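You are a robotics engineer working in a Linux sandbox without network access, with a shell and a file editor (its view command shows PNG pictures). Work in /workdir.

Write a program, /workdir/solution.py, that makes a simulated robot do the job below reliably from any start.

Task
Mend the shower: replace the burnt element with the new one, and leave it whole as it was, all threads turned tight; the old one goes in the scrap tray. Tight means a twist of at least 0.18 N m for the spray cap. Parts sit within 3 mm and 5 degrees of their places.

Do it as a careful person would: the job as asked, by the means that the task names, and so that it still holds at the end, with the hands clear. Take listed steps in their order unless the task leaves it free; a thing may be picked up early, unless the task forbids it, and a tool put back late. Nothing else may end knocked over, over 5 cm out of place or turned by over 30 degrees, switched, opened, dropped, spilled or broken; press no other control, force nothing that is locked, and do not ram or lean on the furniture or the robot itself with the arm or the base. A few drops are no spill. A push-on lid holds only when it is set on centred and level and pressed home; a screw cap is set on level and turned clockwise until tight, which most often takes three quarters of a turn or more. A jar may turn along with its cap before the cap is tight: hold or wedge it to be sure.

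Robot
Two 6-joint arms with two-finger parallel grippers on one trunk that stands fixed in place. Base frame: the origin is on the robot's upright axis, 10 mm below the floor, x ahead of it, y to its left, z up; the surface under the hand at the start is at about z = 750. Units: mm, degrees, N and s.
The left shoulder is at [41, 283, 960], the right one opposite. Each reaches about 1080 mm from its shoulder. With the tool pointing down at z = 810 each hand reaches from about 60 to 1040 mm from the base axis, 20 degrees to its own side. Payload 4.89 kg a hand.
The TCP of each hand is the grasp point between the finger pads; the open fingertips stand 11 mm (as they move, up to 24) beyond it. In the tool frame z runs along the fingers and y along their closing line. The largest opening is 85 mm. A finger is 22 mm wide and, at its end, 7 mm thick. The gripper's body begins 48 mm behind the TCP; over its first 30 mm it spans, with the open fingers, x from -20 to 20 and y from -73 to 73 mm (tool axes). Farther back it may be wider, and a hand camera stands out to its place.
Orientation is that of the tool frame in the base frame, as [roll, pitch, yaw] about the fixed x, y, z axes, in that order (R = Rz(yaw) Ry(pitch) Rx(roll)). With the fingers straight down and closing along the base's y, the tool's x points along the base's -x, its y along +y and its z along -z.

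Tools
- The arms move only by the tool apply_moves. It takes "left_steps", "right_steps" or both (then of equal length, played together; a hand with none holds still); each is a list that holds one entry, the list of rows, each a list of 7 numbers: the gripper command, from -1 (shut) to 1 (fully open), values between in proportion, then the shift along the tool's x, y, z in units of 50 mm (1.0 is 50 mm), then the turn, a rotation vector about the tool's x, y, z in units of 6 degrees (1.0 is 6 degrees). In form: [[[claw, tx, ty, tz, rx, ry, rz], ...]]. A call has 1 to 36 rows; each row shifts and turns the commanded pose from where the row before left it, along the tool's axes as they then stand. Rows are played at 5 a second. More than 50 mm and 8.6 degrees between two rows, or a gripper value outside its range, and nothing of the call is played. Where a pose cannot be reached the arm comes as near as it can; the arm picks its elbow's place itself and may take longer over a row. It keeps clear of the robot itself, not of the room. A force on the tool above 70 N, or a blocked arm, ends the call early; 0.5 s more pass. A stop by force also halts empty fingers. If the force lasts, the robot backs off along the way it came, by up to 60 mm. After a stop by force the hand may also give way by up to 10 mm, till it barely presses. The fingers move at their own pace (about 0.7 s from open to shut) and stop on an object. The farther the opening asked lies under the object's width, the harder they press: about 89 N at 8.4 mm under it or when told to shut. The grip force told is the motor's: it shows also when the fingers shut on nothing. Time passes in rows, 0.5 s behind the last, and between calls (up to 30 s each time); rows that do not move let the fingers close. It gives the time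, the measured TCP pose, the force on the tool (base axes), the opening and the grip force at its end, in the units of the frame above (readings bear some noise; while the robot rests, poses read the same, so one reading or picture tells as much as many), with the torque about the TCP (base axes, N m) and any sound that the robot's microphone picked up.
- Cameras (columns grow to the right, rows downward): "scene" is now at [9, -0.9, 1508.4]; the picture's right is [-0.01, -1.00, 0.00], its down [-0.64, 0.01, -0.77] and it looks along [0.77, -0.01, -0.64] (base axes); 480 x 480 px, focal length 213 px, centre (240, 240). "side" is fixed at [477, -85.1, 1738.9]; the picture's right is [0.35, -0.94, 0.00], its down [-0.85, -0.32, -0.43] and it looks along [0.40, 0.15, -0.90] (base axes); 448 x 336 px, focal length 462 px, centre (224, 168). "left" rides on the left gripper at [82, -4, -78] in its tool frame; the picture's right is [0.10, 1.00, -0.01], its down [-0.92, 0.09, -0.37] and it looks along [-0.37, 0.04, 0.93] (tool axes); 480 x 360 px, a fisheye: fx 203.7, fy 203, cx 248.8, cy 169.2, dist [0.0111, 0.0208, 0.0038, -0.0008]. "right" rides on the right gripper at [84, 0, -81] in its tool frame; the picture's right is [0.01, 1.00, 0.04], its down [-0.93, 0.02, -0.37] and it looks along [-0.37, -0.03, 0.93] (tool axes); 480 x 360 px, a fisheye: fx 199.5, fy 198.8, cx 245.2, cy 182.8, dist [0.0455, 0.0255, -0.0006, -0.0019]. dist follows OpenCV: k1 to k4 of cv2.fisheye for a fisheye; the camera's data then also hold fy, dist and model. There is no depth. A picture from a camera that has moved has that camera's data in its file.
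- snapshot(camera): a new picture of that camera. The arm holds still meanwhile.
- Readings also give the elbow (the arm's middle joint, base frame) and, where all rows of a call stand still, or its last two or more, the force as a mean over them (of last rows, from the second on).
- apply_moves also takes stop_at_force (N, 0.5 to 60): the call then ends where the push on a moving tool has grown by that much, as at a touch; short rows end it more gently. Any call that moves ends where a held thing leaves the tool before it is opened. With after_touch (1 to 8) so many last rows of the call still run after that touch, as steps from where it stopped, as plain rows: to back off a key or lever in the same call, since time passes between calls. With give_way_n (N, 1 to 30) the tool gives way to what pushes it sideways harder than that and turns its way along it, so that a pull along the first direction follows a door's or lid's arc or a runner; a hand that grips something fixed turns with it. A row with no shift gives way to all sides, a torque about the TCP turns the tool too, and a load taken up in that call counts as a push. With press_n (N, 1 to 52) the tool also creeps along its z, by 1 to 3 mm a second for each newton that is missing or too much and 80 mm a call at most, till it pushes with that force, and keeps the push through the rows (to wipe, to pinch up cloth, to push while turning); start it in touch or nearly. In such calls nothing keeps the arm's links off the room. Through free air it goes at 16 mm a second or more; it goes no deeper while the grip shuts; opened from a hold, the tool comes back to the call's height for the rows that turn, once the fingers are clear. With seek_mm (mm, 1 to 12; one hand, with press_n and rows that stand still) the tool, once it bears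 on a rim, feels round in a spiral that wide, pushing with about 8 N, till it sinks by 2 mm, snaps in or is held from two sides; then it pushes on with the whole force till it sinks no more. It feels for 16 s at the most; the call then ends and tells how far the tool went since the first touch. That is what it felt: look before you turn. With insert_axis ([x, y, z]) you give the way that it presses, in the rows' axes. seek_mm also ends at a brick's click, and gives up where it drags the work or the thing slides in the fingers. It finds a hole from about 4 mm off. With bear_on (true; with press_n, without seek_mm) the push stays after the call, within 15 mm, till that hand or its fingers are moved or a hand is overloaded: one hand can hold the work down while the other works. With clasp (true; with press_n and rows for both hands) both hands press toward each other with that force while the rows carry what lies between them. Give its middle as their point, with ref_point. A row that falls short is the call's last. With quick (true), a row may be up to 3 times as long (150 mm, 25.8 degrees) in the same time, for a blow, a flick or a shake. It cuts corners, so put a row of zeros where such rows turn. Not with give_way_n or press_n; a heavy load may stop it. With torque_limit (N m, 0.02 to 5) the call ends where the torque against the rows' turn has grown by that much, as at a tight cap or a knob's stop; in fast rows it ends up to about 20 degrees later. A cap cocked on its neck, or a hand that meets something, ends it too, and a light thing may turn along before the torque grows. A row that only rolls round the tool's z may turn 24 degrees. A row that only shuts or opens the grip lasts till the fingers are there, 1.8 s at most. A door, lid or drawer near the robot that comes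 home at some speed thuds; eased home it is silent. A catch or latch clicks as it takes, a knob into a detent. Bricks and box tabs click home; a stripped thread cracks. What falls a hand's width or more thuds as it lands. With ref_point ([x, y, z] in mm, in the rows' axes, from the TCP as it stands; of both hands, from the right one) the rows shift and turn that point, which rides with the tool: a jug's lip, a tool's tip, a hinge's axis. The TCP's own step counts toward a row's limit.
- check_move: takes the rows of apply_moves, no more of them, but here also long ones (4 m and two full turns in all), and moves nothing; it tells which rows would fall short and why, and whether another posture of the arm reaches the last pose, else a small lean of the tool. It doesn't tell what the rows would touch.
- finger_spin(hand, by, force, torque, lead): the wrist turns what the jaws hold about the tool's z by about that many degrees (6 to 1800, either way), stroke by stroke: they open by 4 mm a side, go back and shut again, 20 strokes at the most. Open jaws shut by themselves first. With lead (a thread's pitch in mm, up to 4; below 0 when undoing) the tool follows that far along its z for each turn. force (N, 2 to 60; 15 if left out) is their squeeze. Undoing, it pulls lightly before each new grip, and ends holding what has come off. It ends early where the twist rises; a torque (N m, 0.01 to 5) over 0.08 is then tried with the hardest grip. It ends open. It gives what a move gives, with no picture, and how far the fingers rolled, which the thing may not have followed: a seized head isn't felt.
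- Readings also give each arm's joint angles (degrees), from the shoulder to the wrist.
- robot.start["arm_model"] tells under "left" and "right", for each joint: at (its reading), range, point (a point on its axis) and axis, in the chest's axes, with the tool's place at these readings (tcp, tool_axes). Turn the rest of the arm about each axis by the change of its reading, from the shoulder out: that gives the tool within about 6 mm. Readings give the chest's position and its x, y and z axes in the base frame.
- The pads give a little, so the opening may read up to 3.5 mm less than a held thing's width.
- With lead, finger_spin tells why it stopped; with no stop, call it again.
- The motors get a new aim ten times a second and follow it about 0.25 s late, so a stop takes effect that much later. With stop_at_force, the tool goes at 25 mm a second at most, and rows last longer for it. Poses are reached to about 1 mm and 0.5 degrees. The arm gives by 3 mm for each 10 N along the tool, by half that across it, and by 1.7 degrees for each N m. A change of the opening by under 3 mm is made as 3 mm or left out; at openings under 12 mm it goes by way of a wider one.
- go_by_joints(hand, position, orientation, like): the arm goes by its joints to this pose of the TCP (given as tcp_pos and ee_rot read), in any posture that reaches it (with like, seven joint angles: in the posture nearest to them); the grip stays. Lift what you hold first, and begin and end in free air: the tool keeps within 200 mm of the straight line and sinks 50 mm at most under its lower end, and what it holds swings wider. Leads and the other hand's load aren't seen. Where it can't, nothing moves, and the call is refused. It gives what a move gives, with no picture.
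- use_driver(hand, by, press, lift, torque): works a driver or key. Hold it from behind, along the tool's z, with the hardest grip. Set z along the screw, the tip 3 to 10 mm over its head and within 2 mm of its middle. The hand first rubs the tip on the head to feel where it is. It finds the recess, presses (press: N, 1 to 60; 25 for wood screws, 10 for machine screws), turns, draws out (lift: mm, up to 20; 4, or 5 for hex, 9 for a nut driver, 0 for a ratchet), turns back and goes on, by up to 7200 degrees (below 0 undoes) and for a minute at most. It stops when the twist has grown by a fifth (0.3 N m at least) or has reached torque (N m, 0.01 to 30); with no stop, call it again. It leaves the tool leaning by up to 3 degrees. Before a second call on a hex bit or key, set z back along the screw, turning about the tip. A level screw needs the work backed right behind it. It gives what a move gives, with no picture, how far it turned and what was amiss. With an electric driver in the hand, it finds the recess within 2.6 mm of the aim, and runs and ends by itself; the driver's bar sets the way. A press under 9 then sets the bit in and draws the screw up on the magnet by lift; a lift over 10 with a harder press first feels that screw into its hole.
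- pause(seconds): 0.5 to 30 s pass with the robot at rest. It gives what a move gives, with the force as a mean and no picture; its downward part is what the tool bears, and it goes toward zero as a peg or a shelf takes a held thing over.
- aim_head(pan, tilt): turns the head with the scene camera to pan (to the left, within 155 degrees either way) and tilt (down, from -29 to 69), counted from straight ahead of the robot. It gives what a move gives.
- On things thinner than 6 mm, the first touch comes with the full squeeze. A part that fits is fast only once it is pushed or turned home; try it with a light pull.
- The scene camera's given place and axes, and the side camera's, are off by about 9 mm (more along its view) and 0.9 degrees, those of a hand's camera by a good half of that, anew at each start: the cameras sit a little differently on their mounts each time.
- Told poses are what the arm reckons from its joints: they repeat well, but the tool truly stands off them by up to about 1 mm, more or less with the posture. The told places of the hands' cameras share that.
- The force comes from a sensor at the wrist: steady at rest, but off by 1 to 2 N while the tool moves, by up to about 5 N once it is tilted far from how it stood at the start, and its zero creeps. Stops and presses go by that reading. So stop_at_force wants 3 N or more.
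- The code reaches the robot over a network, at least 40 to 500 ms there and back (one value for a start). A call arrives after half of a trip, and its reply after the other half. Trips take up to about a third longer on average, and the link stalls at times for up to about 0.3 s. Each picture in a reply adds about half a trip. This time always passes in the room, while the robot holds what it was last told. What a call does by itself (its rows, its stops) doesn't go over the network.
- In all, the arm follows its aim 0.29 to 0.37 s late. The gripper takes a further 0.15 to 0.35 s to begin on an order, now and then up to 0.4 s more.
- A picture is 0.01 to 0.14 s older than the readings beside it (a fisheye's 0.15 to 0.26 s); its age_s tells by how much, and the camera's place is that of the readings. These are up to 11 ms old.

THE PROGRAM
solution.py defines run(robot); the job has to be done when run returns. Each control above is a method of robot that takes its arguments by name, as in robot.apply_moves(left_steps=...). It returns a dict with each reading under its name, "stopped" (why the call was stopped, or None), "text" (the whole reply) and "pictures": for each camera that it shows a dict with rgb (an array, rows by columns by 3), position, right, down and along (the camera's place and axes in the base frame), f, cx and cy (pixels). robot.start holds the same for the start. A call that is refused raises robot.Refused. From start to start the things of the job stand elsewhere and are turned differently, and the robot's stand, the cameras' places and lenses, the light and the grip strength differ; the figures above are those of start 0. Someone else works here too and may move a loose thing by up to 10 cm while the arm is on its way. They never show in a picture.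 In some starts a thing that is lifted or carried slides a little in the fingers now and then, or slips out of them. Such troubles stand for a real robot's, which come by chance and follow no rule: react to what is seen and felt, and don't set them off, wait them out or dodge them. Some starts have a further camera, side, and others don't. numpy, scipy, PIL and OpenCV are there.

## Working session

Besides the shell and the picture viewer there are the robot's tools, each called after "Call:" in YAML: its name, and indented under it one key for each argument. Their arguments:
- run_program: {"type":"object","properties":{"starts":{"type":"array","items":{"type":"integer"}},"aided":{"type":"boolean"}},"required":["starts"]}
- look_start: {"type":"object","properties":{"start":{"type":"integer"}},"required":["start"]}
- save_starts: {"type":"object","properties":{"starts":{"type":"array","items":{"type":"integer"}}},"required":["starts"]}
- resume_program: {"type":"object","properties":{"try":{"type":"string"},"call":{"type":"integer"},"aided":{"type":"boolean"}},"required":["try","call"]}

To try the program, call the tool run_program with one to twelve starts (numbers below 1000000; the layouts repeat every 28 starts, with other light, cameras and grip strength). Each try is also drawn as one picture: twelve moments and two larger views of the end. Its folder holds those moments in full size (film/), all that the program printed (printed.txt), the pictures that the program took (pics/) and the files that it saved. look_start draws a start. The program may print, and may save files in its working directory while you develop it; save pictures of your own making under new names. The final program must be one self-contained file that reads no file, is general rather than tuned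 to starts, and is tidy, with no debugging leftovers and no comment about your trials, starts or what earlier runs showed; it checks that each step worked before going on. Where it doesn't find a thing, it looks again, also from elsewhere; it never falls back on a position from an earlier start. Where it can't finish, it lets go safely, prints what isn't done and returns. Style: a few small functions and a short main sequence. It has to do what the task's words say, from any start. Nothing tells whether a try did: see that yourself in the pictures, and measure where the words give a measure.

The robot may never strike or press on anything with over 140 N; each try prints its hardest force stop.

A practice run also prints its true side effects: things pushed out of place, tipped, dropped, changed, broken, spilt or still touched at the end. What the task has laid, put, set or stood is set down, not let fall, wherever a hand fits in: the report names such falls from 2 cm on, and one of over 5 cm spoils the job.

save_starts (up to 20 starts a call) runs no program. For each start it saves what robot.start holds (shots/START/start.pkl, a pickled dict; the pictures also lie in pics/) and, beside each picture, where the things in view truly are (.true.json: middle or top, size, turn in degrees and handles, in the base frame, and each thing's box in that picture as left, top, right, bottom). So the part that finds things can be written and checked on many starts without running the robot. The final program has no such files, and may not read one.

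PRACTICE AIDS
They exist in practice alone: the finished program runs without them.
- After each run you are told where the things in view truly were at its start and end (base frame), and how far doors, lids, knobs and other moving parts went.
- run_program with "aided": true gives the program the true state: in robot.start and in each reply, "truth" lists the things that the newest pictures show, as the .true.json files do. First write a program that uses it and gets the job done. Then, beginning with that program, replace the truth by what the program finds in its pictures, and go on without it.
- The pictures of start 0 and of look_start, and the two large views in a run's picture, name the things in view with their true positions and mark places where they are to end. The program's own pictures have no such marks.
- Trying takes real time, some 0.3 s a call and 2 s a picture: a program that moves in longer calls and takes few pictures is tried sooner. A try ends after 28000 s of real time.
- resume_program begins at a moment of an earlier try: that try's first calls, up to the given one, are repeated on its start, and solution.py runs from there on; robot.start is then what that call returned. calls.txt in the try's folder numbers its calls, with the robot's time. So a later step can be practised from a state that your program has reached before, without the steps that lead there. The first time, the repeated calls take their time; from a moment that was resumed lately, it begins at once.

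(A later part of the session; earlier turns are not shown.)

```bash
cd /workdir && cat tools/build.sh && wc -l src/*.py && cat src/a_geom.py src/b_view.py
```

```text
#!/bin/bash
cd /workdir; cat src/*.py > solution.py; [ "$1" = final ] || cat tools/debug_tail.py >> solution.py
python3 -c "import solution" && python3 -m pyflakes solution.py 2>/dev/null; wc -l solution.py
  143 src/a_geom.py
  116 src/b_view.py
  166 src/c_table.py
  256 src/d_parts.py
  234 src/e_hand.py
  258 src/f_handling.py
  355 src/g_job.py
 1528 total
"""Mend the electric shower: open it, swap the heating element, close it again.

Lengths are in mm, angles in degrees, poses are 4 x 4 matrices in the base frame.
A part's pose sits in the middle of its top, with z running down its axis to its foot.
"""
import contextlib
import functools
import itertools

import cv2
import numpy as np
from numpy.linalg import inv, norm
from scipy import ndimage
from scipy.optimize import least_squares, minimize
from scipy.spatial.transform import Rotation

X, Y, Z = np.eye(3)


class Trouble(Exception):
    """A step did not work."""


class NoRoom(Trouble):
    """An arm cannot get where it is needed without coming too near to something."""


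# ---------------------------------------------------------------- geometry

def unit(v):
    v = np.asarray(v, float)
    return v / np.maximum(norm(v, axis=-1, keepdims=True), 1e-9)


def heading(v):
    return np.degrees(np.arctan2(v[1], v[0]))


def level(degrees):
    return np.array([np.cos(np.radians(degrees)), np.sin(np.radians(degrees)), 0.])


def wrap(angle, period=360.):
    return (angle + period / 2) % period - period / 2


def at_height(p, z):
    return np.array([p[0], p[1], z], float)


def pose(p, axes=np.eye(3)):
    T = np.eye(4)
    T[:3, :3], T[:3, 3] = axes, p
    return T


def origin(T):
    return T[..., :3, 3]


def axis(T):
    return T[..., :3, 2]


def turn(vector):
    """The pose of a turn about a vector, by its length."""
    return pose(0., cv2.Rodrigues(np.radians(vector))[0])


def turn_between(a, b):
    """The vector, in the axes of pose a, of the turn that leads to pose b."""
    return Rotation.from_matrix(a[:3, :3].T @ b[:3, :3]).as_rotvec(degrees=True)


def leant(T, lean, toward):
    """A pose tipped about its origin, so that what pointed down leans toward a heading."""
    return pose(origin(T)) @ turn(lean * level(toward - 90)) @ pose(-origin(T)) @ T


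def frame(p, x, z):
    """The pose at p with the given z, and an x as near as can be to the given one."""
    y = unit(np.cross(z, x))
    return pose(p, np.column_stack([np.cross(y, unit(z)), y, unit(z)]))


def down(p, yaw=0.):
    """The pose at p whose z points down; at yaw 0 a hand's camera is on the robot's side."""
    return frame(p, -level(yaw), -Z)


def between(a, b, roll=0., step=40., swing=8.):
    """The poses that lead from a (left out) to b, with a further roll about their own z."""
    spin = turn_between(a, b)
    n = int(max(norm(origin(b) - origin(a)) / step, norm(spin + roll * Z) / swing)) + 1
    return np.array([pose(t * (origin(b) - origin(a))) @ a @ turn(t * spin) @ turn(t * roll * Z)
                     for t in np.arange(1, n + 1) / n])


def climb(score, steps, rounds=2):
    """The offsets, of about the size of the steps, at which a score is highest, and that score."""
    free = np.diag(np.asarray(steps, float))[np.nonzero(steps)]
    x = np.zeros(len(free))
    for size in .4 ** np.arange(rounds):
        corners = x + size * np.vstack([0 * x, np.eye(len(x))])
        x = minimize(lambda x: -score(x @ free), x, method='Nelder-Mead',
                     options=dict(initial_simplex=corners, xatol=.03, fatol=np.inf)).x
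    return x @ free, score(x @ free)


def nudged(T, offsets):
    """A pose shifted along and turned about its own axes."""
    return T @ pose(offsets[:3]) @ turn(offsets[3:6])


def shoulder(side):
    return np.array([60., 420. * side, 960.])


def arm_posture(side, poses):
    """Elbow-up postures for tool poses (side: 1 left, -1 right).

    Gives the slack (negative out of reach or beyond a joint's range), the corners of
    the links from the elbow to the wrist, and the angle of the last joint."""
    base, tx, tz = shoulder(side), poses[:, :3, 0], axis(poses)
    wrist3 = origin(poses) - 242 * tz
    d = wrist3 - base
    far = np.maximum(norm(d[:, :2], axis=1), 135)
    pan = np.arctan2(d[:, 1], d[:, 0]) + side * np.arcsin(134 / far)
    u = np.column_stack([np.cos(pan), np.sin(pan), 0 * pan])
    v = np.cross(Z, u)
    a = unit(np.cross(tz, v))
    wrist2 = wrist3 - 100 * a
    out, up = np.sum((wrist2 - base) * u, 1), wrist2[:, 2] - base[2]
    span = np.hypot(out, up)
    bend = np.arccos(np.clip((span ** 2 - 425 ** 2 - 392.2 ** 2) / (2 * 425 * 392.2), -1, 1))
    lift = np.arctan2(out, up) - np.arctan2(392.2 * np.sin(bend), 425 + 392.2 * np.cos(bend))
    elbow = base + 425 * (np.sin(lift)[:, None] * u + np.cos(lift)[:, None] * Z)
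    pitch = np.degrees(lift + bend + np.arctan2(a[:, 2], np.sum(a * u, 1)))
    sway = np.degrees(np.arcsin(np.clip(np.sum(tz * v, 1), -1, 1)))
    roll = np.degrees(np.arctan2(-np.sum(np.cross(a, tx) * tz, 1), -np.sum(a * tx, 1)))
    slack = np.min([816.5 - span, far - 260, 3 * (150 - np.degrees(bend)), 3 * (150 - abs(pitch - 103)),
                    3 * (70 - abs(sway)), 3 * (171 - abs(roll))], axis=0)
    return slack, np.stack([elbow, wrist2 + 134 * side * v, wrist2, wrist3], axis=1), roll


# ---------------------------------------------------------------- cameras

def blur(image, sigma):
    return cv2.GaussianBlur(np.float32(image), (0, 0), sigma)


def disc(radius):
    return cv2.getStructuringElement(cv2.MORPH_ELLIPSE, (2 * radius + 1,) * 2)


def patch(centre, reach, step, across=X, along=Y):
    """A square grid of points about a centre."""
    s = np.arange(-reach, reach + step / 2, step)
    return centre + s[:, None, None] * across + s[None, :, None] * along


class View:
    """A picture of a hand's fisheye camera, with the correction of its seat and its white."""

    def __init__(self, picture, mount, white):
        self.rgb = np.ascontiguousarray(picture['rgb'], np.uint8)
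        self.grey = np.float32(self.rgb).mean(2)
        self.mount, self.white = mount, white
        self.told = frame(picture['position'], picture['right'], picture['along'])
        self.focal = np.array([picture['f'], picture['fy']])
        self.centre = np.array([picture['cx'], picture['cy']]) - .5
        self.dist = np.r_[np.array(picture['dist'])[::-1], 1.]
        self.correct()

    def correct(self):
        seat = nudged(self.told, self.mount)
        self.place, self.axes = origin(seat), seat[:3, :3]

    def project(self, points):
        local = (np.asarray(points) - self.place) @ self.axes
        off = np.maximum(np.hypot(local[..., 0], local[..., 1]), 1e-9)
        angle = np.minimum(np.arctan2(off, local[..., 2]), 1.6)
        scale = angle * np.polyval(self.dist, angle ** 2) / off
        return local[..., :2] * scale[..., None] * self.focal + self.centre

    def rays(self, pixels):
        flat = (np.asarray(pixels, float) - self.centre) / self.focal
        angles = np.linspace(0, 1.6, 801)
        angle = np.interp(norm(flat, axis=-1), angles * np.polyval(self.dist, angles ** 2), angles)[..., None]
        return np.concatenate([unit(flat) * np.sin(angle), np.cos(angle)], axis=-1) @ self.axes.T

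    def sample(self, image, grid, outside=0.):
        """What an image made from this picture shows at a grid of points in the room."""
        return cv2.remap(np.float32(image), np.float32(self.project(grid)), None, cv2.INTER_LINEAR,
                         borderValue=(outside,) * 4)

    def lit(self):
        """The pixels that are clear of the black fingers and corners."""
        dark = cv2.morphologyEx(np.uint8(blur(self.rgb.max(2), 1) < 35), cv2.MORPH_OPEN, disc(3))
        return cv2.dilate(dark, disc(7)) == 0

    def warmth(self):
        """About 1 for the element's orange, 0 for grey and black, -1 for the cup's blue."""
        r, g, b = cv2.split(np.float32(blur(self.rgb, .6) / self.white))
        return 2.8 * (r - b) / (r + g + b + .3)

    def slopes(self):
        """How steeply the brightness rises along the rows and down the columns."""
        shade = blur(np.log(self.grey + 20), 1.2)
        return np.dstack([cv2.Sobel(shade, -1, 1, 0), cv2.Sobel(shade, -1, 0, 1)]) / 8

    def features(self):
        points, codes = cv2.SIFT_create(contrastThreshold=.02, enable_precise_upscale=True).detectAndCompute(
            np.uint8(self.grey), np.uint8(self.lit))
        return np.array([k.pt for k in points]), np.sqrt(codes / codes.sum(1, keepdims=True))


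def crossings(a, b, in_a, in_b):
    """Where the rays of matched points in two views meet, how far off, and by how many pixels they miss."""
    ra, rb, base = a.rays(in_a), b.rays(in_b), b.place - a.place
    normal = np.cross(ra, rb)
    size = np.maximum(np.sum(normal ** 2, 1), 1e-9)
    far = np.array([np.sum(np.cross(base, r) * normal, 1) / size for r in (rb, ra)])
    miss = a.focal[0] * (normal @ base) / np.sqrt(size) / np.maximum(norm(far, axis=0), 1e-9)
    return a.place + far[0][:, None] * ra, far.min(0), miss


def matches(a, b):
    (in_a, code_a), (in_b, code_b) = a.features, b.features
    unlike = 1 - code_a @ code_b.T
    best, two = unlike.argmin(1), np.partition(unlike, 1, axis=1)
    sure = (unlike.argmin(0)[best] == np.arange(len(best))) & (two[:, 0] < .6 * two[:, 1])
    in_a, in_b = in_a[sure], in_b[best[sure]]
    _, far, miss = crossings(a, b, in_a, in_b)
    sound = (far > 60) & (far < 2000) & (abs(miss) < 4 + 2000 / np.maximum(far, 1))
    return a, b, in_a[sound], in_b[sound]


def calibrate(views, mounts):
    """Corrects the seats of both hand cameras so that their pictures agree.

    Gives the points that the pictures share, and for each a place that it was seen from."""
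    pairs = [matches(a, b) for a, b in itertools.combinations(views, 2) if norm(a.place - b.place) > 40]
    pairs = [pair for pair in pairs if len(pair[2]) >= 8]

    def errors(x):
        mounts[:] = x.reshape(2, 6)
        for view in views:
            view.correct()
        return np.concatenate([crossings(*pair)[2] / .3 for pair in pairs] + list(mounts / np.repeat([5, .5], 3)))

    for tolerance in (5, 1):
        errors(least_squares(errors, mounts.flatten(), loss='cauchy', f_scale=tolerance, max_nfev=12).x)
    return np.stack([(point, view.place) for pair in pairs for point, _, miss in zip(*crossings(*pair))
                     if abs(miss) < 1 for view in pair[:2]], axis=1)
```

```bash
cd /workdir && cat src/e_hand.py src/g_job.py
```

```text
# ---------------------------------------------------------------- the arms

OPEN = 85.
SQUEEZE = 5.
HAND_BALLS = [(0, 45, -60, 30), (0, -45, -60, 30), (0, 0, -90, 42), (0, 0, -135, 48), (0, 0, -185, 48),
              (-35, 0, -80, 25), (84, 0, -85, 30), (45, 0, -110, 30)]


def in_jaws(hold, part):
    """A hold as the closed jaws make it: the part midway between them, and square to them."""
    endwise = abs(axis(hold)[1]) > .7
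    along = unit(axis(hold) * (Y if endwise else X + Z))
    across = -Z if endwise else np.cross(Y, along)
    return frame(origin(hold @ part.to_middle) * (X + Z), across, along) @ inv(part.to_middle)


class Hand:
    """An arm with its gripper and camera; load is the part that it holds, hold that part's pose in the tool."""

    def __init__(self, bench, name, side, mount):
        self.bench, self.name, self.side, self.mount = bench, name, side, mount
        self.white, self.opening, self.load, self.hold = np.ones(3, np.float32), OPEN, None, None
        self.read(bench.robot.start)

    def read(self, reply):
        axes = Rotation.from_euler('xyz', reply[f'{self.name}_ee_rot'], degrees=True).as_matrix()
        self.pose = pose(reply[f'{self.name}_tcp_pos'], axes)
        self.force, self.torque, self.width, self.grip = (
            np.array(reply[f'{self.name}_{key}']) for key in ('contact_force', 'torque', 'gripper_width', 'grasp_force'))

    def play(self, poses=(), rest=2, **options):
        """Moves through the poses, then rests for some rows; tells why it stopped early, if it did."""
        claw, path = self.opening / 42.5 - 1, [self.pose, *poses]
        rows = [[claw, *origin(inv(a) @ b) / 50, *turn_between(a, b) / 6] for a, b in zip(path, path[1:])]
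        rows = np.array(rows + [[claw, 0, 0, 0, 0, 0, 0]] * rest)
        self.heard = ''
        for some in np.array_split(rows, (len(rows) + 35) // 36):
            reply = self.bench.robot.apply_moves(**{f'{self.name}_steps': [some.tolist()]}, **options)
            self.heard += ''.join(line for line in reply['text'].splitlines() if 'heard' in line)
            self.bench.read(reply)
            if reply['stopped']:
                return reply['stopped']

    def follow(self, poses):
        """Moves through free air and settles on the last pose."""
        stopped = self.play(poses)
        if not stopped and (norm(origin(self.pose - poses[-1])) > .4 or norm(turn_between(self.pose, poses[-1])) > .3):
            stopped = self.play(between(self.pose, poses[-1]))
        if stopped:
            raise Trouble(f'the {self.name} arm was {stopped}')

    def move(self, goal):
        self.follow(self.route(self.pose, goal))

    def feel(self, goal, force=4., step=4.):
        """Creeps toward a pose; tells whether it met something on the way."""
        return bool(self.play(between(self.pose, goal, step=step), rest=1, stop_at_force=force))

    def lower(self, goal, beyond):
        """Creeps down to a pose and a little beyond; tells whether the load came to bear."""
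        self.feel(pose(6 * Z) @ goal)
        return self.feel(pose(-beyond * Z) @ goal, step=1.2)

    def draw_back(self, by=50):
        self.move(self.pose @ pose(-by * Z))

    def jaws(self, opening):
        self.opening = min(opening, OPEN)
        self.play(rest=3)

    def grasp(self, part):
        span = part.span(self.pose)
        self.jaws(span - SQUEEZE)
        if self.grip < 5 or abs(self.width - span) > 6:
            part.astray = True
            self.let_go(part)
            raise Trouble(f'the fingers did not get hold of the {part.name}')
        self.load, self.hold = part, in_jaws(inv(self.pose) @ part.pose, part)

    def take(self, part, grip):
        """Feels its way to a pose with the open fingers, narrower if they meet something, and shuts them on the part."""
        if self.feel(grip, 5):
            self.draw_back(4)
            self.jaws(part.span(grip) + 5)
            self.feel(grip, 5)
        short = norm(origin(self.pose - grip))
        if short > 7.5:
            part.hemmed_in = not part.hemmed_in
            self.draw_back()
            raise Trouble(f'the fingers did not get around the {part.name}')
        self.move(grip if short < 1.5 else self.pose @ pose(-2 * Z))
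        self.grasp(part)
        part.hemmed_in = False

    def release(self, part):
        self.load = None
        self.jaws(part.span(self.pose) + 16)

    def let_go(self, part):
        self.release(part)
        self.draw_back()

    @property
    def by_top(self):
        return axis(self.hold)[2] > .7

    @property
    def offers_top(self):
        """Whether the load's top stands out between the fingers, free for the other hand."""
        return abs(axis(self.hold)[0]) > .7 and axis(self.hold)[2] < .2

    def look(self):
        return View(self.bench.robot.snapshot(camera=self.name)['pictures'][self.name], self.mount, self.white)

    def balls(self, poses, whole=True):
        """Centres and radii of balls that cover the arm; if whole, its fingers and load too."""
        own = list(HAND_BALLS)
        if whole:
            own += [(0, s * (self.opening / 2 + y), z, 18) for s in (1, -1) for y, z in ((4, 8), (15, -25))]
            if self.load:
                own.append((*origin(self.hold @ self.load.to_middle), np.hypot(self.load.radius, self.load.length / 2)))
        own, links = np.array(own, float), arm_posture(self.side, poses)[1]
        forearm = np.linspace(links[:, 0], links[:, 1], 7, axis=1)
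        centres = origin(poses)[:, None] + np.einsum('nij,bj->nbi', poses[:, :3, :3], own[:, :3])
        return np.concatenate([centres, forearm, links[:, 2:]], axis=1), np.r_[own[:, 3], [58] * 9]

    def room(self, poses, whole=True):
        """The free space around the arm at each pose; far below zero where the pose is out of reach."""
        centres, radii = self.balls(poses, whole)
        free = self.bench.relief.distance(centres)
        for part in self.bench.loose_parts():
            gap = norm(centres - part.middle, axis=-1) - np.hypot(part.radius, part.length / 2)
            at_work = ~np.bool_(whole) & (norm(origin(poses) - part.middle, axis=-1, keepdims=True) < 60)
            free = np.where(at_work, free, np.minimum(free, gap))
        if whole:
            other = self.bench.other(self)
            theirs, sizes = other.balls(other.pose[None])
            free = np.minimum(free, np.min(norm(centres[:, :, None] - theirs[0], axis=-1) - sizes, axis=-1))
        slack = arm_posture(self.side, poses)[0]
        return np.where(slack > 0, np.min(free - radii, axis=1), slack - 200)

    def easiest(self, options, back=0., whole=False):
        """Of (cost, pose) options the best pose that has room, also some way back along its z; else None."""
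        costs, poses = map(np.array, zip(*options))
        room = np.minimum(self.room(poses, whole), self.room(poses @ pose(-back * Z), whole))
        best = np.argmin(costs + np.maximum(30 - room, 0) ** 2 / 100)
        return poses[best] if room[best] > -self.bench.leeway else None

    def outward(self, point):
        return heading(point - shoulder(self.side))

    def raised(self, T, z):
        """A pose lifted to a height, and leant outward as far as the arm needs for that."""
        lift = max(z - T[2, 3], 0)
        tries = np.array([leant(pose(lift * Z) @ T, lean, self.outward(origin(T))) for lean in range(0, 60, 4)])
        return tries[np.argmax(np.minimum(arm_posture(self.side, tries)[0], 6 + lift / 10))]

    def route(self, *stations):
        """Straight legs through the stations, with the wrist rolling the way that its range allows."""
        legs = []
        for a, b in zip(stations, stations[1:]):
            roll = arm_posture(self.side, np.array([a, *between(a, b)]))[2]
            legs.append(between(a, b, roll[-1] - np.unwrap(roll, period=360)[-1], 30))
        return np.concatenate(legs)

    def travel(self, goal):
        """Goes to a pose by the lowest arch that is clear."""
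        lowest = self.bench.table + (170 if norm(origin(goal - self.pose)[:2]) > 120 else 50)
        routes = [self.route(self.pose, self.raised(self.pose, z), self.raised(goal, z), goal)
                  for z in np.arange(lowest, self.bench.table + TALLEST + 150, 30)]
        route = min(routes, key=lambda r: np.sum(np.maximum(25 - self.room(r), 0) ** 2) + 10 * len(r))
        if self.room(route).min() < min(0, *self.room(np.array([self.pose, goal]))) - 15 - self.bench.leeway:
            raise NoRoom(f'the {self.name} arm has no clear way')
        self.follow(route)

    def rest(self):
        aside = down([480, 400 * self.side, ROUGH_TABLE + TALLEST + 90])
        if norm(origin(aside - self.pose)) > 5:
            self.travel(aside)

    def look_at(self, point):
        """A picture from as nearly above a point as there is room for."""
        options = [(far / 40 + lean / 8 + norm(turn_between(self.pose, down(point, yaw))) / 90,
                    leant(down(point, yaw), lean, self.outward(point)) @ pose([-70, 0, -far]))
                   for far in (120, 170, 230, 300) for lean in (0, 15, 30, 45) for yaw in range(0, 360, 30)]
        goal = self.easiest(options, whole=True)
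        if goal is None:
            raise NoRoom(f'the {self.name} camera cannot get over the place')
        self.travel(goal)
        return self.look()


class Bench:
    """The robot and all that it has found out about the work."""

    def __init__(self, robot):
        self.robot, self.mounts, self.parts, self.leeway = robot, np.zeros((2, 6)), [], 0
        self.standpoints = itertools.cycle([(0, 0, 0), (-40, 25, 20), (-70, -15, 40)])
        self.hands = Hand(self, 'left', 1, self.mounts[0]), Hand(self, 'right', -1, self.mounts[1])

    def seat(self, part):
        return self.socket @ pose(-part.rise * Z)

    def in_shower(self, part):
        return norm((part.middle - origin(self.socket))[:2]) < 25

    def in_tray(self, part):
        return off_tray(*placed(inv(self.tray), part.middle)[:2]) < 0

    def other(self, hand):
        return self.hands[hand is self.hands[0]]

    def nearer(self, point):
        return self.hands[int(point[1] < 0)]

    def holder(self, part):
        return next((hand for hand in self.hands if hand.load is part), None)

    def loose_parts(self):
        return [part for part in self.parts if not self.holder(part)]

    def read(self, reply):
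        for hand in self.hands:
            hand.read(reply)
        for hand in self.hands:
            part = hand.load
            if part:
                part.pose = hand.pose @ hand.hold
                if hand.grip < 4 or hand.width < part.span(hand.pose) - 8:
                    hand.load, part.astray = None, True
                    part.pose = part.lying(at_height(part.middle, self.table + part.radius), 0)
                    raise Trouble(f'the {part.name} slipped out of the fingers')


# ---------------------------------------------------------------- work at the shower

PITCH = 2.5
TIGHT = .45


def free_yaws(hand, top):
    """The widest range of yaw, up to 240 degrees, through which a hand on the cap has room to turn."""
    yaws = np.arange(-200, 201, 10)
    room = np.min([hand.room(np.array([down(top + h * Z, yaw) for yaw in yaws]), False) for h in (-20, 40)], axis=0)
    spans = [(a, b) for a in range(len(yaws)) for b in range(a + 6, min(a + 25, len(yaws)))]
    a, b = max(spans, key=lambda s: s[1] - s[0] + min(room[s[0]:s[1] + 1].min(), 12) - abs(sum(s) - 40) / 20)
    return yaws[a], yaws[b]


def check_seated(bench, part):
    height = height_in_shower(bench, part)
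    part.astray = height is None or not -4.5 < height < 3
    if part.astray:
        raise Trouble(f'the {part.name} is not in its seat')


def reach_in(bench, part, yaw):
    """Takes hold of a part that stands in the shower."""
    hand = bench.worker
    part.pose = down(at_height(origin(bench.socket), part.pose[2, 3]), yaw)
    hand.opening = min(part.width + 28, OPEN)
    hand.travel(part.pose @ pose(-38 * Z))
    hand.take(part, part.pose @ pose(part.depth * Z))


def lift_out(hand, force):
    """Pulls the load up and clear of the shower."""
    part = hand.load
    if hand.feel(pose((hand.bench.seat(part)[2, 3] + part.rise - part.pose[2, 3]) * Z) @ hand.pose, force, 3):
        hand.let_go(part)
        raise Trouble(f'the {part.name} is stuck')


def holds_fast(hand):
    """Tries the load with a light pull."""
    return hand.feel(pose(7 * Z) @ hand.pose, 5, 1)


def twist(hand, by, **options):
    """Turns the hand about the shower's axis, following the thread; tells whether it was stopped."""
    centre, angles = origin(hand.bench.socket), np.linspace(0, by, int(abs(by) / 7.5) + 2)[1:]
    return hand.play([pose(centre + PITCH * a / 360 * Z) @ turn(a * Z) @ pose(-centre) @ hand.pose for a in angles],
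                     **options)


def regrip(hand, yaw):
    part = hand.load
    top = down(at_height(origin(hand.bench.socket), part.pose[2, 3]), yaw)
    hand.release(part)
    hand.move(top @ pose(part.depth * Z))
    part.pose = top
    hand.grasp(part)


def unscrew(bench):
    """Turns the cap until it comes free, with the hardest grip if that takes long."""
    hand, (first, last) = bench.worker, bench.yaws
    reach_in(bench, bench.cap, first)
    for turned in range(0, 2400, last - first):
        if turned > 1000:
            hand.jaws(0)
        twist(hand, last - first)
        if not holds_fast(hand):
            break
        regrip(hand, first)


def take_out(bench, part):
    """Takes a part out of the shower: the cap is unscrewed, the cup lifted and an element pulled."""
    hand = bench.worker
    if part is bench.cap:
        unscrew(bench)
    else:
        reach_in(bench, part, np.mean(bench.yaws))
    if isinstance(part, Element):
        hand.jaws(0)
        lift_out(hand, 60)
        hand.jaws(part.width - SQUEEZE)
    else:
        lift_out(hand, 20)


def take_up(bench, part, first):
    """Takes a part from where it was last seen, with the first hand if that gets a good grip, else with either."""
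    if bench.in_shower(part):
        return take_out(bench, part)
    for hand, slant in (first, .1), (bench.other(first), 1), (first, 1):
        grip = grip_on(hand, part, slant)
        if grip is not None:
            return pick(hand, part, grip)
    raise NoRoom(f'there is no room to take the {part.name}')


def fetch(bench, part):
    """Gets a part into the working hand, held by its top."""
    worker, helper = bench.worker, bench.other(bench.worker)
    for _ in range(10):
        hand = bench.holder(part)
        if hand is None:
            locate(bench, part)
            take_up(bench, part, worker if part.stands else helper)
        elif part.upturned or hand is helper and hand.offers_top:
            hand_over(hand, bench.other(hand))
        elif hand is worker and hand.by_top:
            return
        else:
            pass_over_table(hand)
    raise Trouble(f'the {part.name} could not be taken by its top')


def check_depth(hand, goal, tolerance):
    """If the load has stopped too far over its goal, it goes back on the table to be taken anew."""
    part = hand.load
    if hand.pose[2, 3] > goal[2, 3] + tolerance:
        lift_out(hand, 30)
        park(hand)
        raise Trouble(f'the {part.name} did not go down into its seat')


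def set_in(hand, target, height):
    """Lowers the load from a height into its seat, feeling round for it if need be, and lets go."""
    part, goal = hand.load, bring(hand, target, height)
    hand.lower(pose(10 * Z) @ goal, 24)
    if hand.pose[2, 3] > goal[2, 3] + 4:
        hand.play(rest=10, press_n=8, seek_mm=4)
    check_depth(hand, goal, 6)
    hand.let_go(part)
    check_seated(hand.bench, part)


def press_home(bench, part):
    """Pushes on a part in the shower with the shut fingers, ever harder until it snaps in."""
    hand, top = bench.worker, down(origin(bench.seat(part)), np.mean(bench.yaws))
    hand.jaws(0)
    hand.travel(top @ pose(-34 * Z))
    for push in (30, 45, 58):
        hand.feel(top, push, 1)
        if 'snap' in hand.heard:
            break
    hand.draw_back(20)


def roomiest(hand, targets):
    """Of some poses of the load in the shower, the one that leaves the hand the most room."""
    poses = np.array(targets) @ inv(hand.hold)
    room = np.min([hand.room(pose(h * Z) @ poses, False) for h in (0, 50)], axis=0)
    turns = [norm(turn_between(down(Z, np.mean(hand.bench.yaws)), T)) for T in poses]
    return targets[np.argmax(np.minimum(room, 15) - np.array(turns) / 60)]


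# ---------------------------------------------------------------- the steps of the job

def survey_table(bench):
    """find the shower and the tray"""
    views = survey(bench)
    for k, hand in enumerate(bench.hands):
        hand.white[:] = np.median([on_table(view, view.rgb) for view in views[k::2]], axis=0)
    views += [View(bench.robot.start['pictures'][hand.name], hand.mount, hand.white) for hand in bench.hands]
    points, eyes = calibrate(views, bench.mounts)
    bench.views, bench.table = views, table_height(views)
    bench.relief = relief = Relief(views, points, eyes, bench.table)
    centre = np.array([800, 0, bench.table])
    is_board, board, along = spot_oblong(views, centre + 12 * Z, 700, 31, off_board, relief.within)
    is_tray, tray, tray_along = spot_oblong(views, centre + 25 * Z, 700, 3, off_tray, relief.within)
    if is_board < .25 or is_tray < .4:
        raise Trouble('the shower or the tray was not seen')
    bench.socket = down(at_height(board + 36 * along, bench.table + 72))
    bench.tray = frame(at_height(tray, bench.table + 4), tray_along, Z)
    relief.settle(tray, tray_along, (110, 88), 35)
    relief.settle(board + 22 * along, along, (160, 92), 25)
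    relief.settle(board - 40 * along, along, (80, 30), 70)
    relief.settle(board + 36 * along, along, (52, 52), 85)
    bench.worker = bench.nearer(origin(bench.socket))


def measure_shower(bench):
    """measure the shower"""
    hand, top = bench.worker, pose(Cap.rise * Z) @ bench.socket
    bench.other(hand).rest()
    match, top, size = spot_holes(hand.look_at(origin(top)), top, 50, np.arange(.88, 1.13, .04))
    if match < MATCH:
        survey_table(bench)
        raise Trouble('the spray cap was not seen')
    bench.yaws = free_yaws(hand, origin(top))
    views = look_around(bench, origin(top) + 40 * Z)
    tops = [origin(spot_holes(view, top, 20, size + np.array([-.03, 0, .03]))[1]) for view in views]
    calibrate(bench.views + views, bench.mounts)
    bench.table = table_height(bench.views, bench.table)
    _, top, size = spot_holes(views[1], down(nearest_to_rays(views, tops)), 6, np.arange(.86, 1.15, .02))
    top, size = fit_holes(views, top, size, [.5, .5, .8, 0, 0, 2, .01])
    bench.parts = bench.cap, bench.cup, bench.burnt, bench.new = [kind(size) for kind in (Cap, Cup, BurntElement, Element)]
    bench.socket = down(origin(top) - bench.cap.rise * Z)
    for part in bench.parts:
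        part.pose = bench.seat(part)
    bench.new.pose = bench.new.find(bench.views, np.array([750, 0, bench.table]), 680, bench.relief.within)[1]
    bench.relief.settle(bench.new.middle, level(heading(axis(bench.new.pose))), (60, 42), 25)


def put_aside(bench, part):
    """Takes a part off the shower, stands it on the table and sees that it is there."""
    if not bench.holder(part):
        locate(bench, part)
        if not bench.in_shower(part):
            return
        take_out(bench, part)
    park(bench.worker)
    locate(bench, part)


def remove_cap(bench):
    """unscrew the spray cap"""
    put_aside(bench, bench.cap)


def remove_cup(bench):
    """lift the heating cup off"""
    put_aside(bench, bench.cup)


def look_at_tray(bench, hand):
    """Sees where the tray stands now; gives the picture."""
    for _ in range(3):
        was = origin(bench.tray) + 21 * Z
        view = hand.look_at(was + 30 * Z)
        match, now, along = spot_oblong([view], was, 260, 3, off_tray, bench.relief.within)
        bench.tray = frame(now - 21 * Z, along, Z)
        if match > .4 and norm(now - was) < 20:
            bench.relief.settle(now, along, (80, 58), 35)
            return view
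    raise Trouble('the scrap tray was not seen')


def scrap_burnt(bench):
    """pull the burnt element out and lay it in the scrap tray"""
    burnt = bench.burnt
    for _ in range(3):
        if not bench.holder(burnt):
            locate(bench, burnt)
            if bench.in_tray(burnt):
                return
            take_up(bench, burnt, bench.nearer(origin(bench.tray)))
        hand = bench.holder(burnt)
        if hand is bench.nearer(origin(bench.tray)) or resting_pose(hand, [(0, origin(bench.tray))]) is not None:
            break
        pass_over_table(hand)
    look_at_tray(bench, hand)
    set_down(hand, [(0, origin(bench.tray))])
    match, seen = burnt.find([look_at_tray(bench, hand)], origin(bench.tray), 150, bench.relief.open_ground)
    if match > SURE:
        burnt.pose = seen
    if not bench.in_tray(burnt):
        raise Trouble('the burnt element is not in the tray')


def measure_socket(bench):
    """find the socket's holes"""
    match, socket = fit_socket(look_around(bench, origin(bench.socket) + 60 * Z), bench.socket, bench.new.size)
    if match < MATCH:
        raise Trouble('the socket was not seen')
    bench.socket = socket


def fit_element(bench):
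    """plug the new element in"""
    hand, new = bench.worker, bench.new
    fetch(bench, new)
    pins = measure_element(hand)
    set_in(hand, roomiest(hand, [bench.seat(new) @ turn((roll - pins) * Z) for roll in (0, 180)]), 38)
    press_home(bench, new)
    reach_in(bench, new, np.mean(bench.yaws))
    if not holds_fast(hand):
        lift_out(hand, 30)
        raise Trouble('the new element did not go home')
    hand.let_go(new)


def fit_cup(bench):
    """put the heating cup back"""
    fetch(bench, bench.cup)
    set_in(bench.worker, down(origin(bench.seat(bench.cup)), np.mean(bench.yaws)), bench.cup.length + 10)


def fit_cap(bench):
    """screw the spray cap on"""
    hand, cap, (first, last) = bench.worker, bench.cap, bench.yaws
    fetch(bench, cap)
    goal = bring(hand, down(origin(bench.seat(cap)), last), cap.length + 10)
    hand.lower(pose(12 * Z) @ goal, 18)
    check_depth(hand, goal, 30)
    for _ in range(0, 1500, last - first):
        if twist(hand, first - last, press_n=5, torque_limit=.3):
            break
        regrip(hand, last)
    hand.let_go(cap)
    check_seated(bench, cap)


def tighten_cap(bench):
    """turn the spray cap tight"""
    hand = bench.worker
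    reach_in(bench, bench.cap, np.mean(bench.yaws))
    slack = hand.torque[2]
    for nudge in range(40):
        if nudge == 20:
            hand.jaws(0)
        twist(hand, -.8)
        tight = hand.torque[2] - slack > TIGHT
        if tight:
            break
    hand.let_go(bench.cap)
    if not tight:
        raise Trouble('the spray cap did not get tight')


def stand_clear(bench):
    """take the hands away"""
    for hand in bench.hands:
        if hand.load:
            park(hand)
        if hand.pose[2, 3] < ROUGH_TABLE + TALLEST:
            hand.rest()


STEPS = (survey_table, measure_shower, remove_cap, remove_cup, scrap_burnt, measure_socket,
         fit_element, fit_cup, fit_cap, tighten_cap)


def attempt(step, bench, tries=8):
    """Does a step, beginning it anew after a trouble; tells whether it got done.

    Arms and things are reckoned somewhat larger than they are; where room lacks, some of that margin is given up."""
    bench.leeway = 5
    for _ in range(tries):
        try:
            step(bench)
            return True
        except (Trouble, bench.robot.Refused) as trouble:
            print(f'Trying to {step.__doc__}: {trouble}.')
            bench.leeway += 6 * isinstance(trouble, NoRoom)
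    return False


def run(robot):
    bench = Bench(robot)
    left_over = list(itertools.dropwhile(lambda step: attempt(step, bench), STEPS))
    attempt(stand_clear, bench)
    print('Not done: ' + ', '.join(step.__doc__ for step in left_over) if left_over else 'The shower is mended.')
```

```bash
cd /workdir && cat src/f_handling.py; cat exp/x2.py
```

```text
# ---------------------------------------------------------------- finding and handling the parts

SURVEY = [(640, 130, 1120, 25, 0, 0), (810, 150, 1100, 0, -8, 0), (880, 300, 1100, -90, 15, 0),
          (900, 480, 1110, -140, 20, 0), (780, 480, 1110, 0, 35, 90), (600, 330, 1130, 0, 40, -90)]


def survey(bench):
    """Pictures of the whole table from both hands, taken high above it and each time from other places."""
    views, shift = [], np.array(next(bench.standpoints))
    for (*place, yaw, lean, toward), hand in itertools.product(SURVEY, bench.hands):
        hand.move(leant(down((place + shift) * [1, hand.side, 1], hand.side * yaw), lean, hand.side * toward))
        views.append(hand.look())
    return views


def look_around(bench, place, sides=(1, 0, -1)):
    """Pictures of the shower from some sides, with the working hand at a place over it."""
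    hand, views = bench.worker, []
    bench.other(hand).rest()
    hand.opening = OPEN
    for side in sides:
        hand.travel(down(place, np.mean(bench.yaws) + side * min(np.ptp(bench.yaws) / 2, 90)))
        views.append(hand.look())
    return views


def height_in_shower(bench, part):
    """Looks how far a part stands over its seat in the shower; None if it is not there."""
    seat = bench.seat(part)
    views = look_around(bench, origin(seat) + 45 * Z, (1, -1))
    match, seen = part.fit_along(views, seat, (0, -10))
    if match > FAINT:
        height = seen[2, 3] - seat[2, 3]
        part.pose = pose(max(height, 0) * Z) @ seat
        return height


def look_for(bench, part, place):
    """Looks for a part about a place on the table, and again from right above what may be it."""
    for _ in range(3):
        hand, place = bench.nearer(place), at_height(place, bench.table)
        bench.other(hand).rest()
        view = hand.look_at(place + part.radius * Z)
        match, found = part.find([view], place, 150, bench.relief.open_ground)
        was, place = place, origin(found @ part.to_middle)
        if match < LIKELY or norm((place - was)[:2]) < 35:
            break
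    if match < SURE:
        return False
    part.pose = found
    if part.astray:
        views = [view, hand.look_at(place - 80 * level(hand.outward(place)))]
        part.pose = part.fit(views, found, (2, 2, 5, 0, 0, 0) if part.stands else (5, 3, 3, 8, 0, 0))[1]
    part.upturned = part.stands and not part.shows_top(view)
    return True


def locate(bench, part):
    """Finds a part, looking first where it was and then ever farther off."""
    if bench.in_shower(part) and (not part.astray or height_in_shower(bench, part) is not None):
        return
    places = bench.relief.cells[::17, ::17][bench.relief.inland[::17, ::17] > 20]
    for place in sorted([part.middle, *places], key=lambda p: norm(p - part.middle)):
        with contextlib.suppress(NoRoom):
            if look_for(bench, part, place):
                return
    raise Trouble(f'the {part.name} was not found')


def grip_on(hand, part, slant=1.):
    """The best pose in which to take a part, or None.

    A standing part is taken from above, a lying one across its waist, or by its ends if it is hemmed in.
    The slant limits how far the hand may hang over the top of a lying part."""
    if part.stands:
        place, yaws = origin(part.pose) - part.depth * Z, range(-170, 180, 10)
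        return hand.easiest([(abs(abs(yaw) - 90 * part.hemmed_in) / 60, down(place, yaw)) for yaw in yaws], 60)
    options, waist = [], origin(part.pose @ pose(part.waist * Z))
    line = np.cross(Z, axis(part.pose)) if part.hemmed_in else axis(part.pose)
    for way, lean, toward in itertools.product((1, -1), range(0, 40, 4), range(0, 360, 30)):
        z = axis(leant(down(waist), lean, toward))
        T = frame(waist, way * line, z)
        if z @ axis(part.pose) < slant and abs(T[2, 1]) < (.1 if part.hemmed_in else .35):
            cost = lean / 5 + 10 * abs(T[2, 1]) + T[0, 0] / 2 + (way < 0)
            options.append((cost, T @ pose(-max(27 - part.radius + abs(T[2, :2]) @ [9, 18], 10) * Z)))
    return hand.easiest(options, 50)


def pick(hand, part, grip):
    """Takes a part off the table, after a last look at it from just above."""
    hand.bench.other(hand).rest()
    hand.opening = min(part.span(grip) + (36 if part.stands else part.radius), OPEN)
    hand.travel(grip @ pose(-55 * Z))
    for _ in range(2):
        match, seen = part.fit([hand.look()], part.pose, STANDING if part.stands else LYING)
        if match < MATCH or norm(origin(seen - part.pose)) > 12:
            raise Trouble(f'the {part.name} is no longer where it was')
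        grip, part.pose = (pose(origin(seen - part.pose)) if part.stands else seen @ inv(part.pose)) @ grip, seen
        hand.move(grip @ pose(-35 * Z))
    hand.take(part, grip)
    hand.draw_back()


def inspect(hand):
    """Looks how the element sits in the fingers, and corrects its hold.

    Held by its top, it is seen well only along its axis and across the line of sight."""
    part, view, guess = hand.load, hand.look(), hand.pose @ hand.hold
    if hand.by_top:
        guess = part.fit_along([view], guess, (-10, 0, 10))[1]
    match, seen = part.fit([view], guess, ASKEW)
    was, now = (placed(inv(hand.pose) @ T, np.outer((0, part.length), Z)) for T in (guess, seen))
    top, foot = was + (now - was) * (Y if hand.by_top else 1)
    if match > MATCH:
        hand.hold = frame(top, hand.hold[:3, 0], foot - top)


def bring(hand, target, height):
    """Carries the load to a height over a pose; gives the tool's pose that would put it there."""
    hand.travel(pose(height * Z) @ target @ inv(hand.hold))
    if hand.load is hand.bench.new:
        inspect(hand)
        hand.move(pose(height * Z) @ target @ inv(hand.hold))
    return target @ inv(hand.hold)


def free_spots(bench, wish):
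    """(cost, place) for places on the table that are well clear of all things, cheaper near a wish."""
    relief = bench.relief
    gap = 10 * ndimage.distance_transform_edt((relief.height == 0) & (blur(relief.plainness, 1.5) > .4))
    for part in bench.loose_parts():
        gap = np.minimum(gap, norm((relief.cells - part.middle)[..., :2], axis=-1) - part.radius)
    cost = norm((relief.cells - wish)[..., :2], axis=-1) / 80 - np.minimum(gap, 130) / 15 - np.minimum(relief.inland, 150) / 25
    fit = ((gap > 50) & (relief.inland > 70))[::3, ::3]
    return sorted(zip(cost[::3, ::3][fit], relief.cells[::3, ::3][fit]), key=lambda spot: spot[0])


def attitudes(hand):
    """(cost, pose) for the ways in which a hand can put its load down at the origin: upright, or as flat as may be."""
    part, options = hand.load, []
    if hand.by_top and not isinstance(part, Element):
        return [(abs(yaw) / 60, down(part.length * Z, yaw)) for yaw in (0, -45, 45, -90, 90)]
    for lean, way, roll in itertools.product((0, 12, 24, 35, 45, 55), range(0, 360, 20), (0, 180, 150, -150)):
        tool = leant(down(Z, way + roll), lean, way)
        middle = tool @ hand.hold @ part.to_middle
        slope = abs(axis(middle)[2])
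        if slope < (.85 if isinstance(part, Element) else .2) and abs(tool[2, 1]) < .1 + slope:
            height = part.length / 2 * slope + part.radius * np.sqrt(1 - slope ** 2)
            options.append((14 * slope + lean / 40, pose(height * Z, middle[:3, :3]) @ inv(part.to_middle)))
    return options


def resting_pose(hand, spots):
    """The best pose in which a hand can leave its load at one of some (cost, place), or None."""
    ways = [(cost, T @ inv(hand.hold)) for cost, T in attitudes(hand)]
    goal = hand.easiest([(cost + more, pose(place) @ T) for cost, place in spots[:80] for more, T in ways], 60)
    return None if goal is None else goal @ hand.hold


def set_down(hand, spots):
    """Lowers the load at the best of some places until it bears, lets go and draws back."""
    part, target = hand.load, resting_pose(hand, spots)
    if target is None:
        raise NoRoom(f'there is no room to set the {part.name} down')
    if not hand.lower(bring(hand, target, 45), 18) or norm(origin(part.pose - target)) > 35:
        hand.move(pose(40 * Z) @ hand.pose)
        raise Trouble(f'the {part.name} did not come to rest where it should')
    hand.let_go(part)


def park(hand):
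    """Leaves the load on a free place on the hand's own side."""
    set_down(hand, free_spots(hand.bench, np.array([660, hand.bench.socket[1, 3] + 220 * hand.side, 0])))


def pass_over_table(hand):
    """Leaves the load where the other hand can take it with ease."""
    far_shoulder = shoulder(-hand.side)
    spots = free_spots(hand.bench, np.array([600, 0, 0]))
    set_down(hand, [(cost, place) for cost, place in spots if norm((place - far_shoulder)[:2]) < 850])


def facing(hand, place, lean, roll=0.):
    """A tool pose that leans toward the other hand; at a roll of 90 the camera is underneath."""
    return leant(down(place), lean, -90 * hand.side) @ turn(roll * hand.side * Z)


def meeting_place(bench):
    """Where over the table the hands can meet: low, away from the edge, and with room for both arms."""
    def cost(place):
        room = min(hand.room(np.array([facing(hand, place, lean, roll) @ pose(-back * Z) for lean in (45, 66)
                                       for roll in (-90, 0, 90) for back in (20, 100)]), False).min()
                   for hand in bench.hands)
        room = min(room, bench.relief.distance(place[None])[0] - 50)
        near_edge = max(220 - bench.relief.at(bench.relief.inland, place[None])[0], 0)
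        return place[2] + 20 * max(25 - room, 0) + near_edge ** 2 / 150

    return min((np.array([x, y, bench.table + z]) for x in range(440, 720, 50) for y in (0, -60, 60)
                for z in range(90, 380, 35)), key=cost)


def hand_over(giver, taker):
    """Passes the load between a hand that has it across its waist and one that has it by its top.

    If the end that is offered turns out to be the foot, the giver keeps it and notes that."""
    part, place = giver.load, meeting_place(giver.bench)
    by_top, across = (giver, taker) if giver.by_top else (taker, giver)
    target = facing(by_top, place, 45) @ pose(-part.waist * Z)
    grips = {by_top: target @ pose(min(part.depth, 0) * Z),
             across: facing(across, place, 45, -90 if axis(giver.hold)[0] < -.7 else 90) @ pose(-14 * Z)}
    target = frame(origin(target), np.cross(grips[giver][:3, 1], axis(target)), axis(target))
    taker.rest()
    bring(giver, target, 0)
    taker.opening = min(2 * part.radius + 18, OPEN)
    taker.travel(grips[taker] @ pose(-70 * Z))
    part.upturned = False
    if taker is by_top and not part.shows_top(taker.look()):
        giver.hold = giver.hold @ pose(part.length * Z) @ turn(180 * Y)
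        return
    taker.take(part, grips[taker])
    giver.release(part)
    giver.draw_back(80)


def show_foot(hand, place, lean, roll, steps):
    """Shows the load's foot to the other hand's camera; gives the picture and the pose seen in it."""
    other, part = hand.bench.other(hand), hand.load
    hand.move(facing(hand, place, lean, roll) @ pose(-57 * Z))
    other.move(facing(other, place, lean, 90) @ pose(-35 * Z))
    view = other.look()
    match, seen = part.fit([view], part.pose, steps)
    if match < MATCH:
        other.draw_back()
        raise Trouble(f'the {part.name} was not seen in the fingers')
    return view, seen


def measure_element(hand):
    """Corrects the hold of the element by views from opposite sides; gives the roll of its pins."""
    part, other, place = hand.load, hand.bench.other(hand), meeting_place(hand.bench)
    other.opening = OPEN
    for each in (hand, other):
        each.travel(facing(each, place, 55, 90) @ pose(-80 * Z))
    inspect(hand)
    both = 0
    for roll in (90, -90):
        seen = show_foot(hand, place, 55, roll, ASKEW)[1]
        both = both + inv(hand.pose) @ seen
    hand.hold = frame(origin(both) / 2, X, axis(both))
    inspect(hand)
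    pins = part.pin_roll(*show_foot(hand, place, 66, -90, STANDING))
    other.draw_back()
    other.rest()
    if pins is None:
        raise Trouble(f'the pins of the {part.name} were not seen')
    return pins

_lift = lift_out
def lift_out(hand, force):
    if hand.load is hand.bench.burnt:
        F = []; z0 = hand.pose[2, 3]
        for _ in range(24):
            r = hand.bench.robot.apply_moves(**{f'{hand.name}_steps': [[[-1, 0, 0, -.02, 0, 0, 0], [-1, 0, 0, 0, 0, 0, 0]]]}); hand.bench.read(r)
            F.append(-hand.force[2])
            if 'pop' in r['text']: break
            z = hand.pose[2, 3]
        _log('PULL max %.0f grip %.0f moved %.1f' % (max(F), hand.grip, z - z0))
    _lift(hand, force)
```

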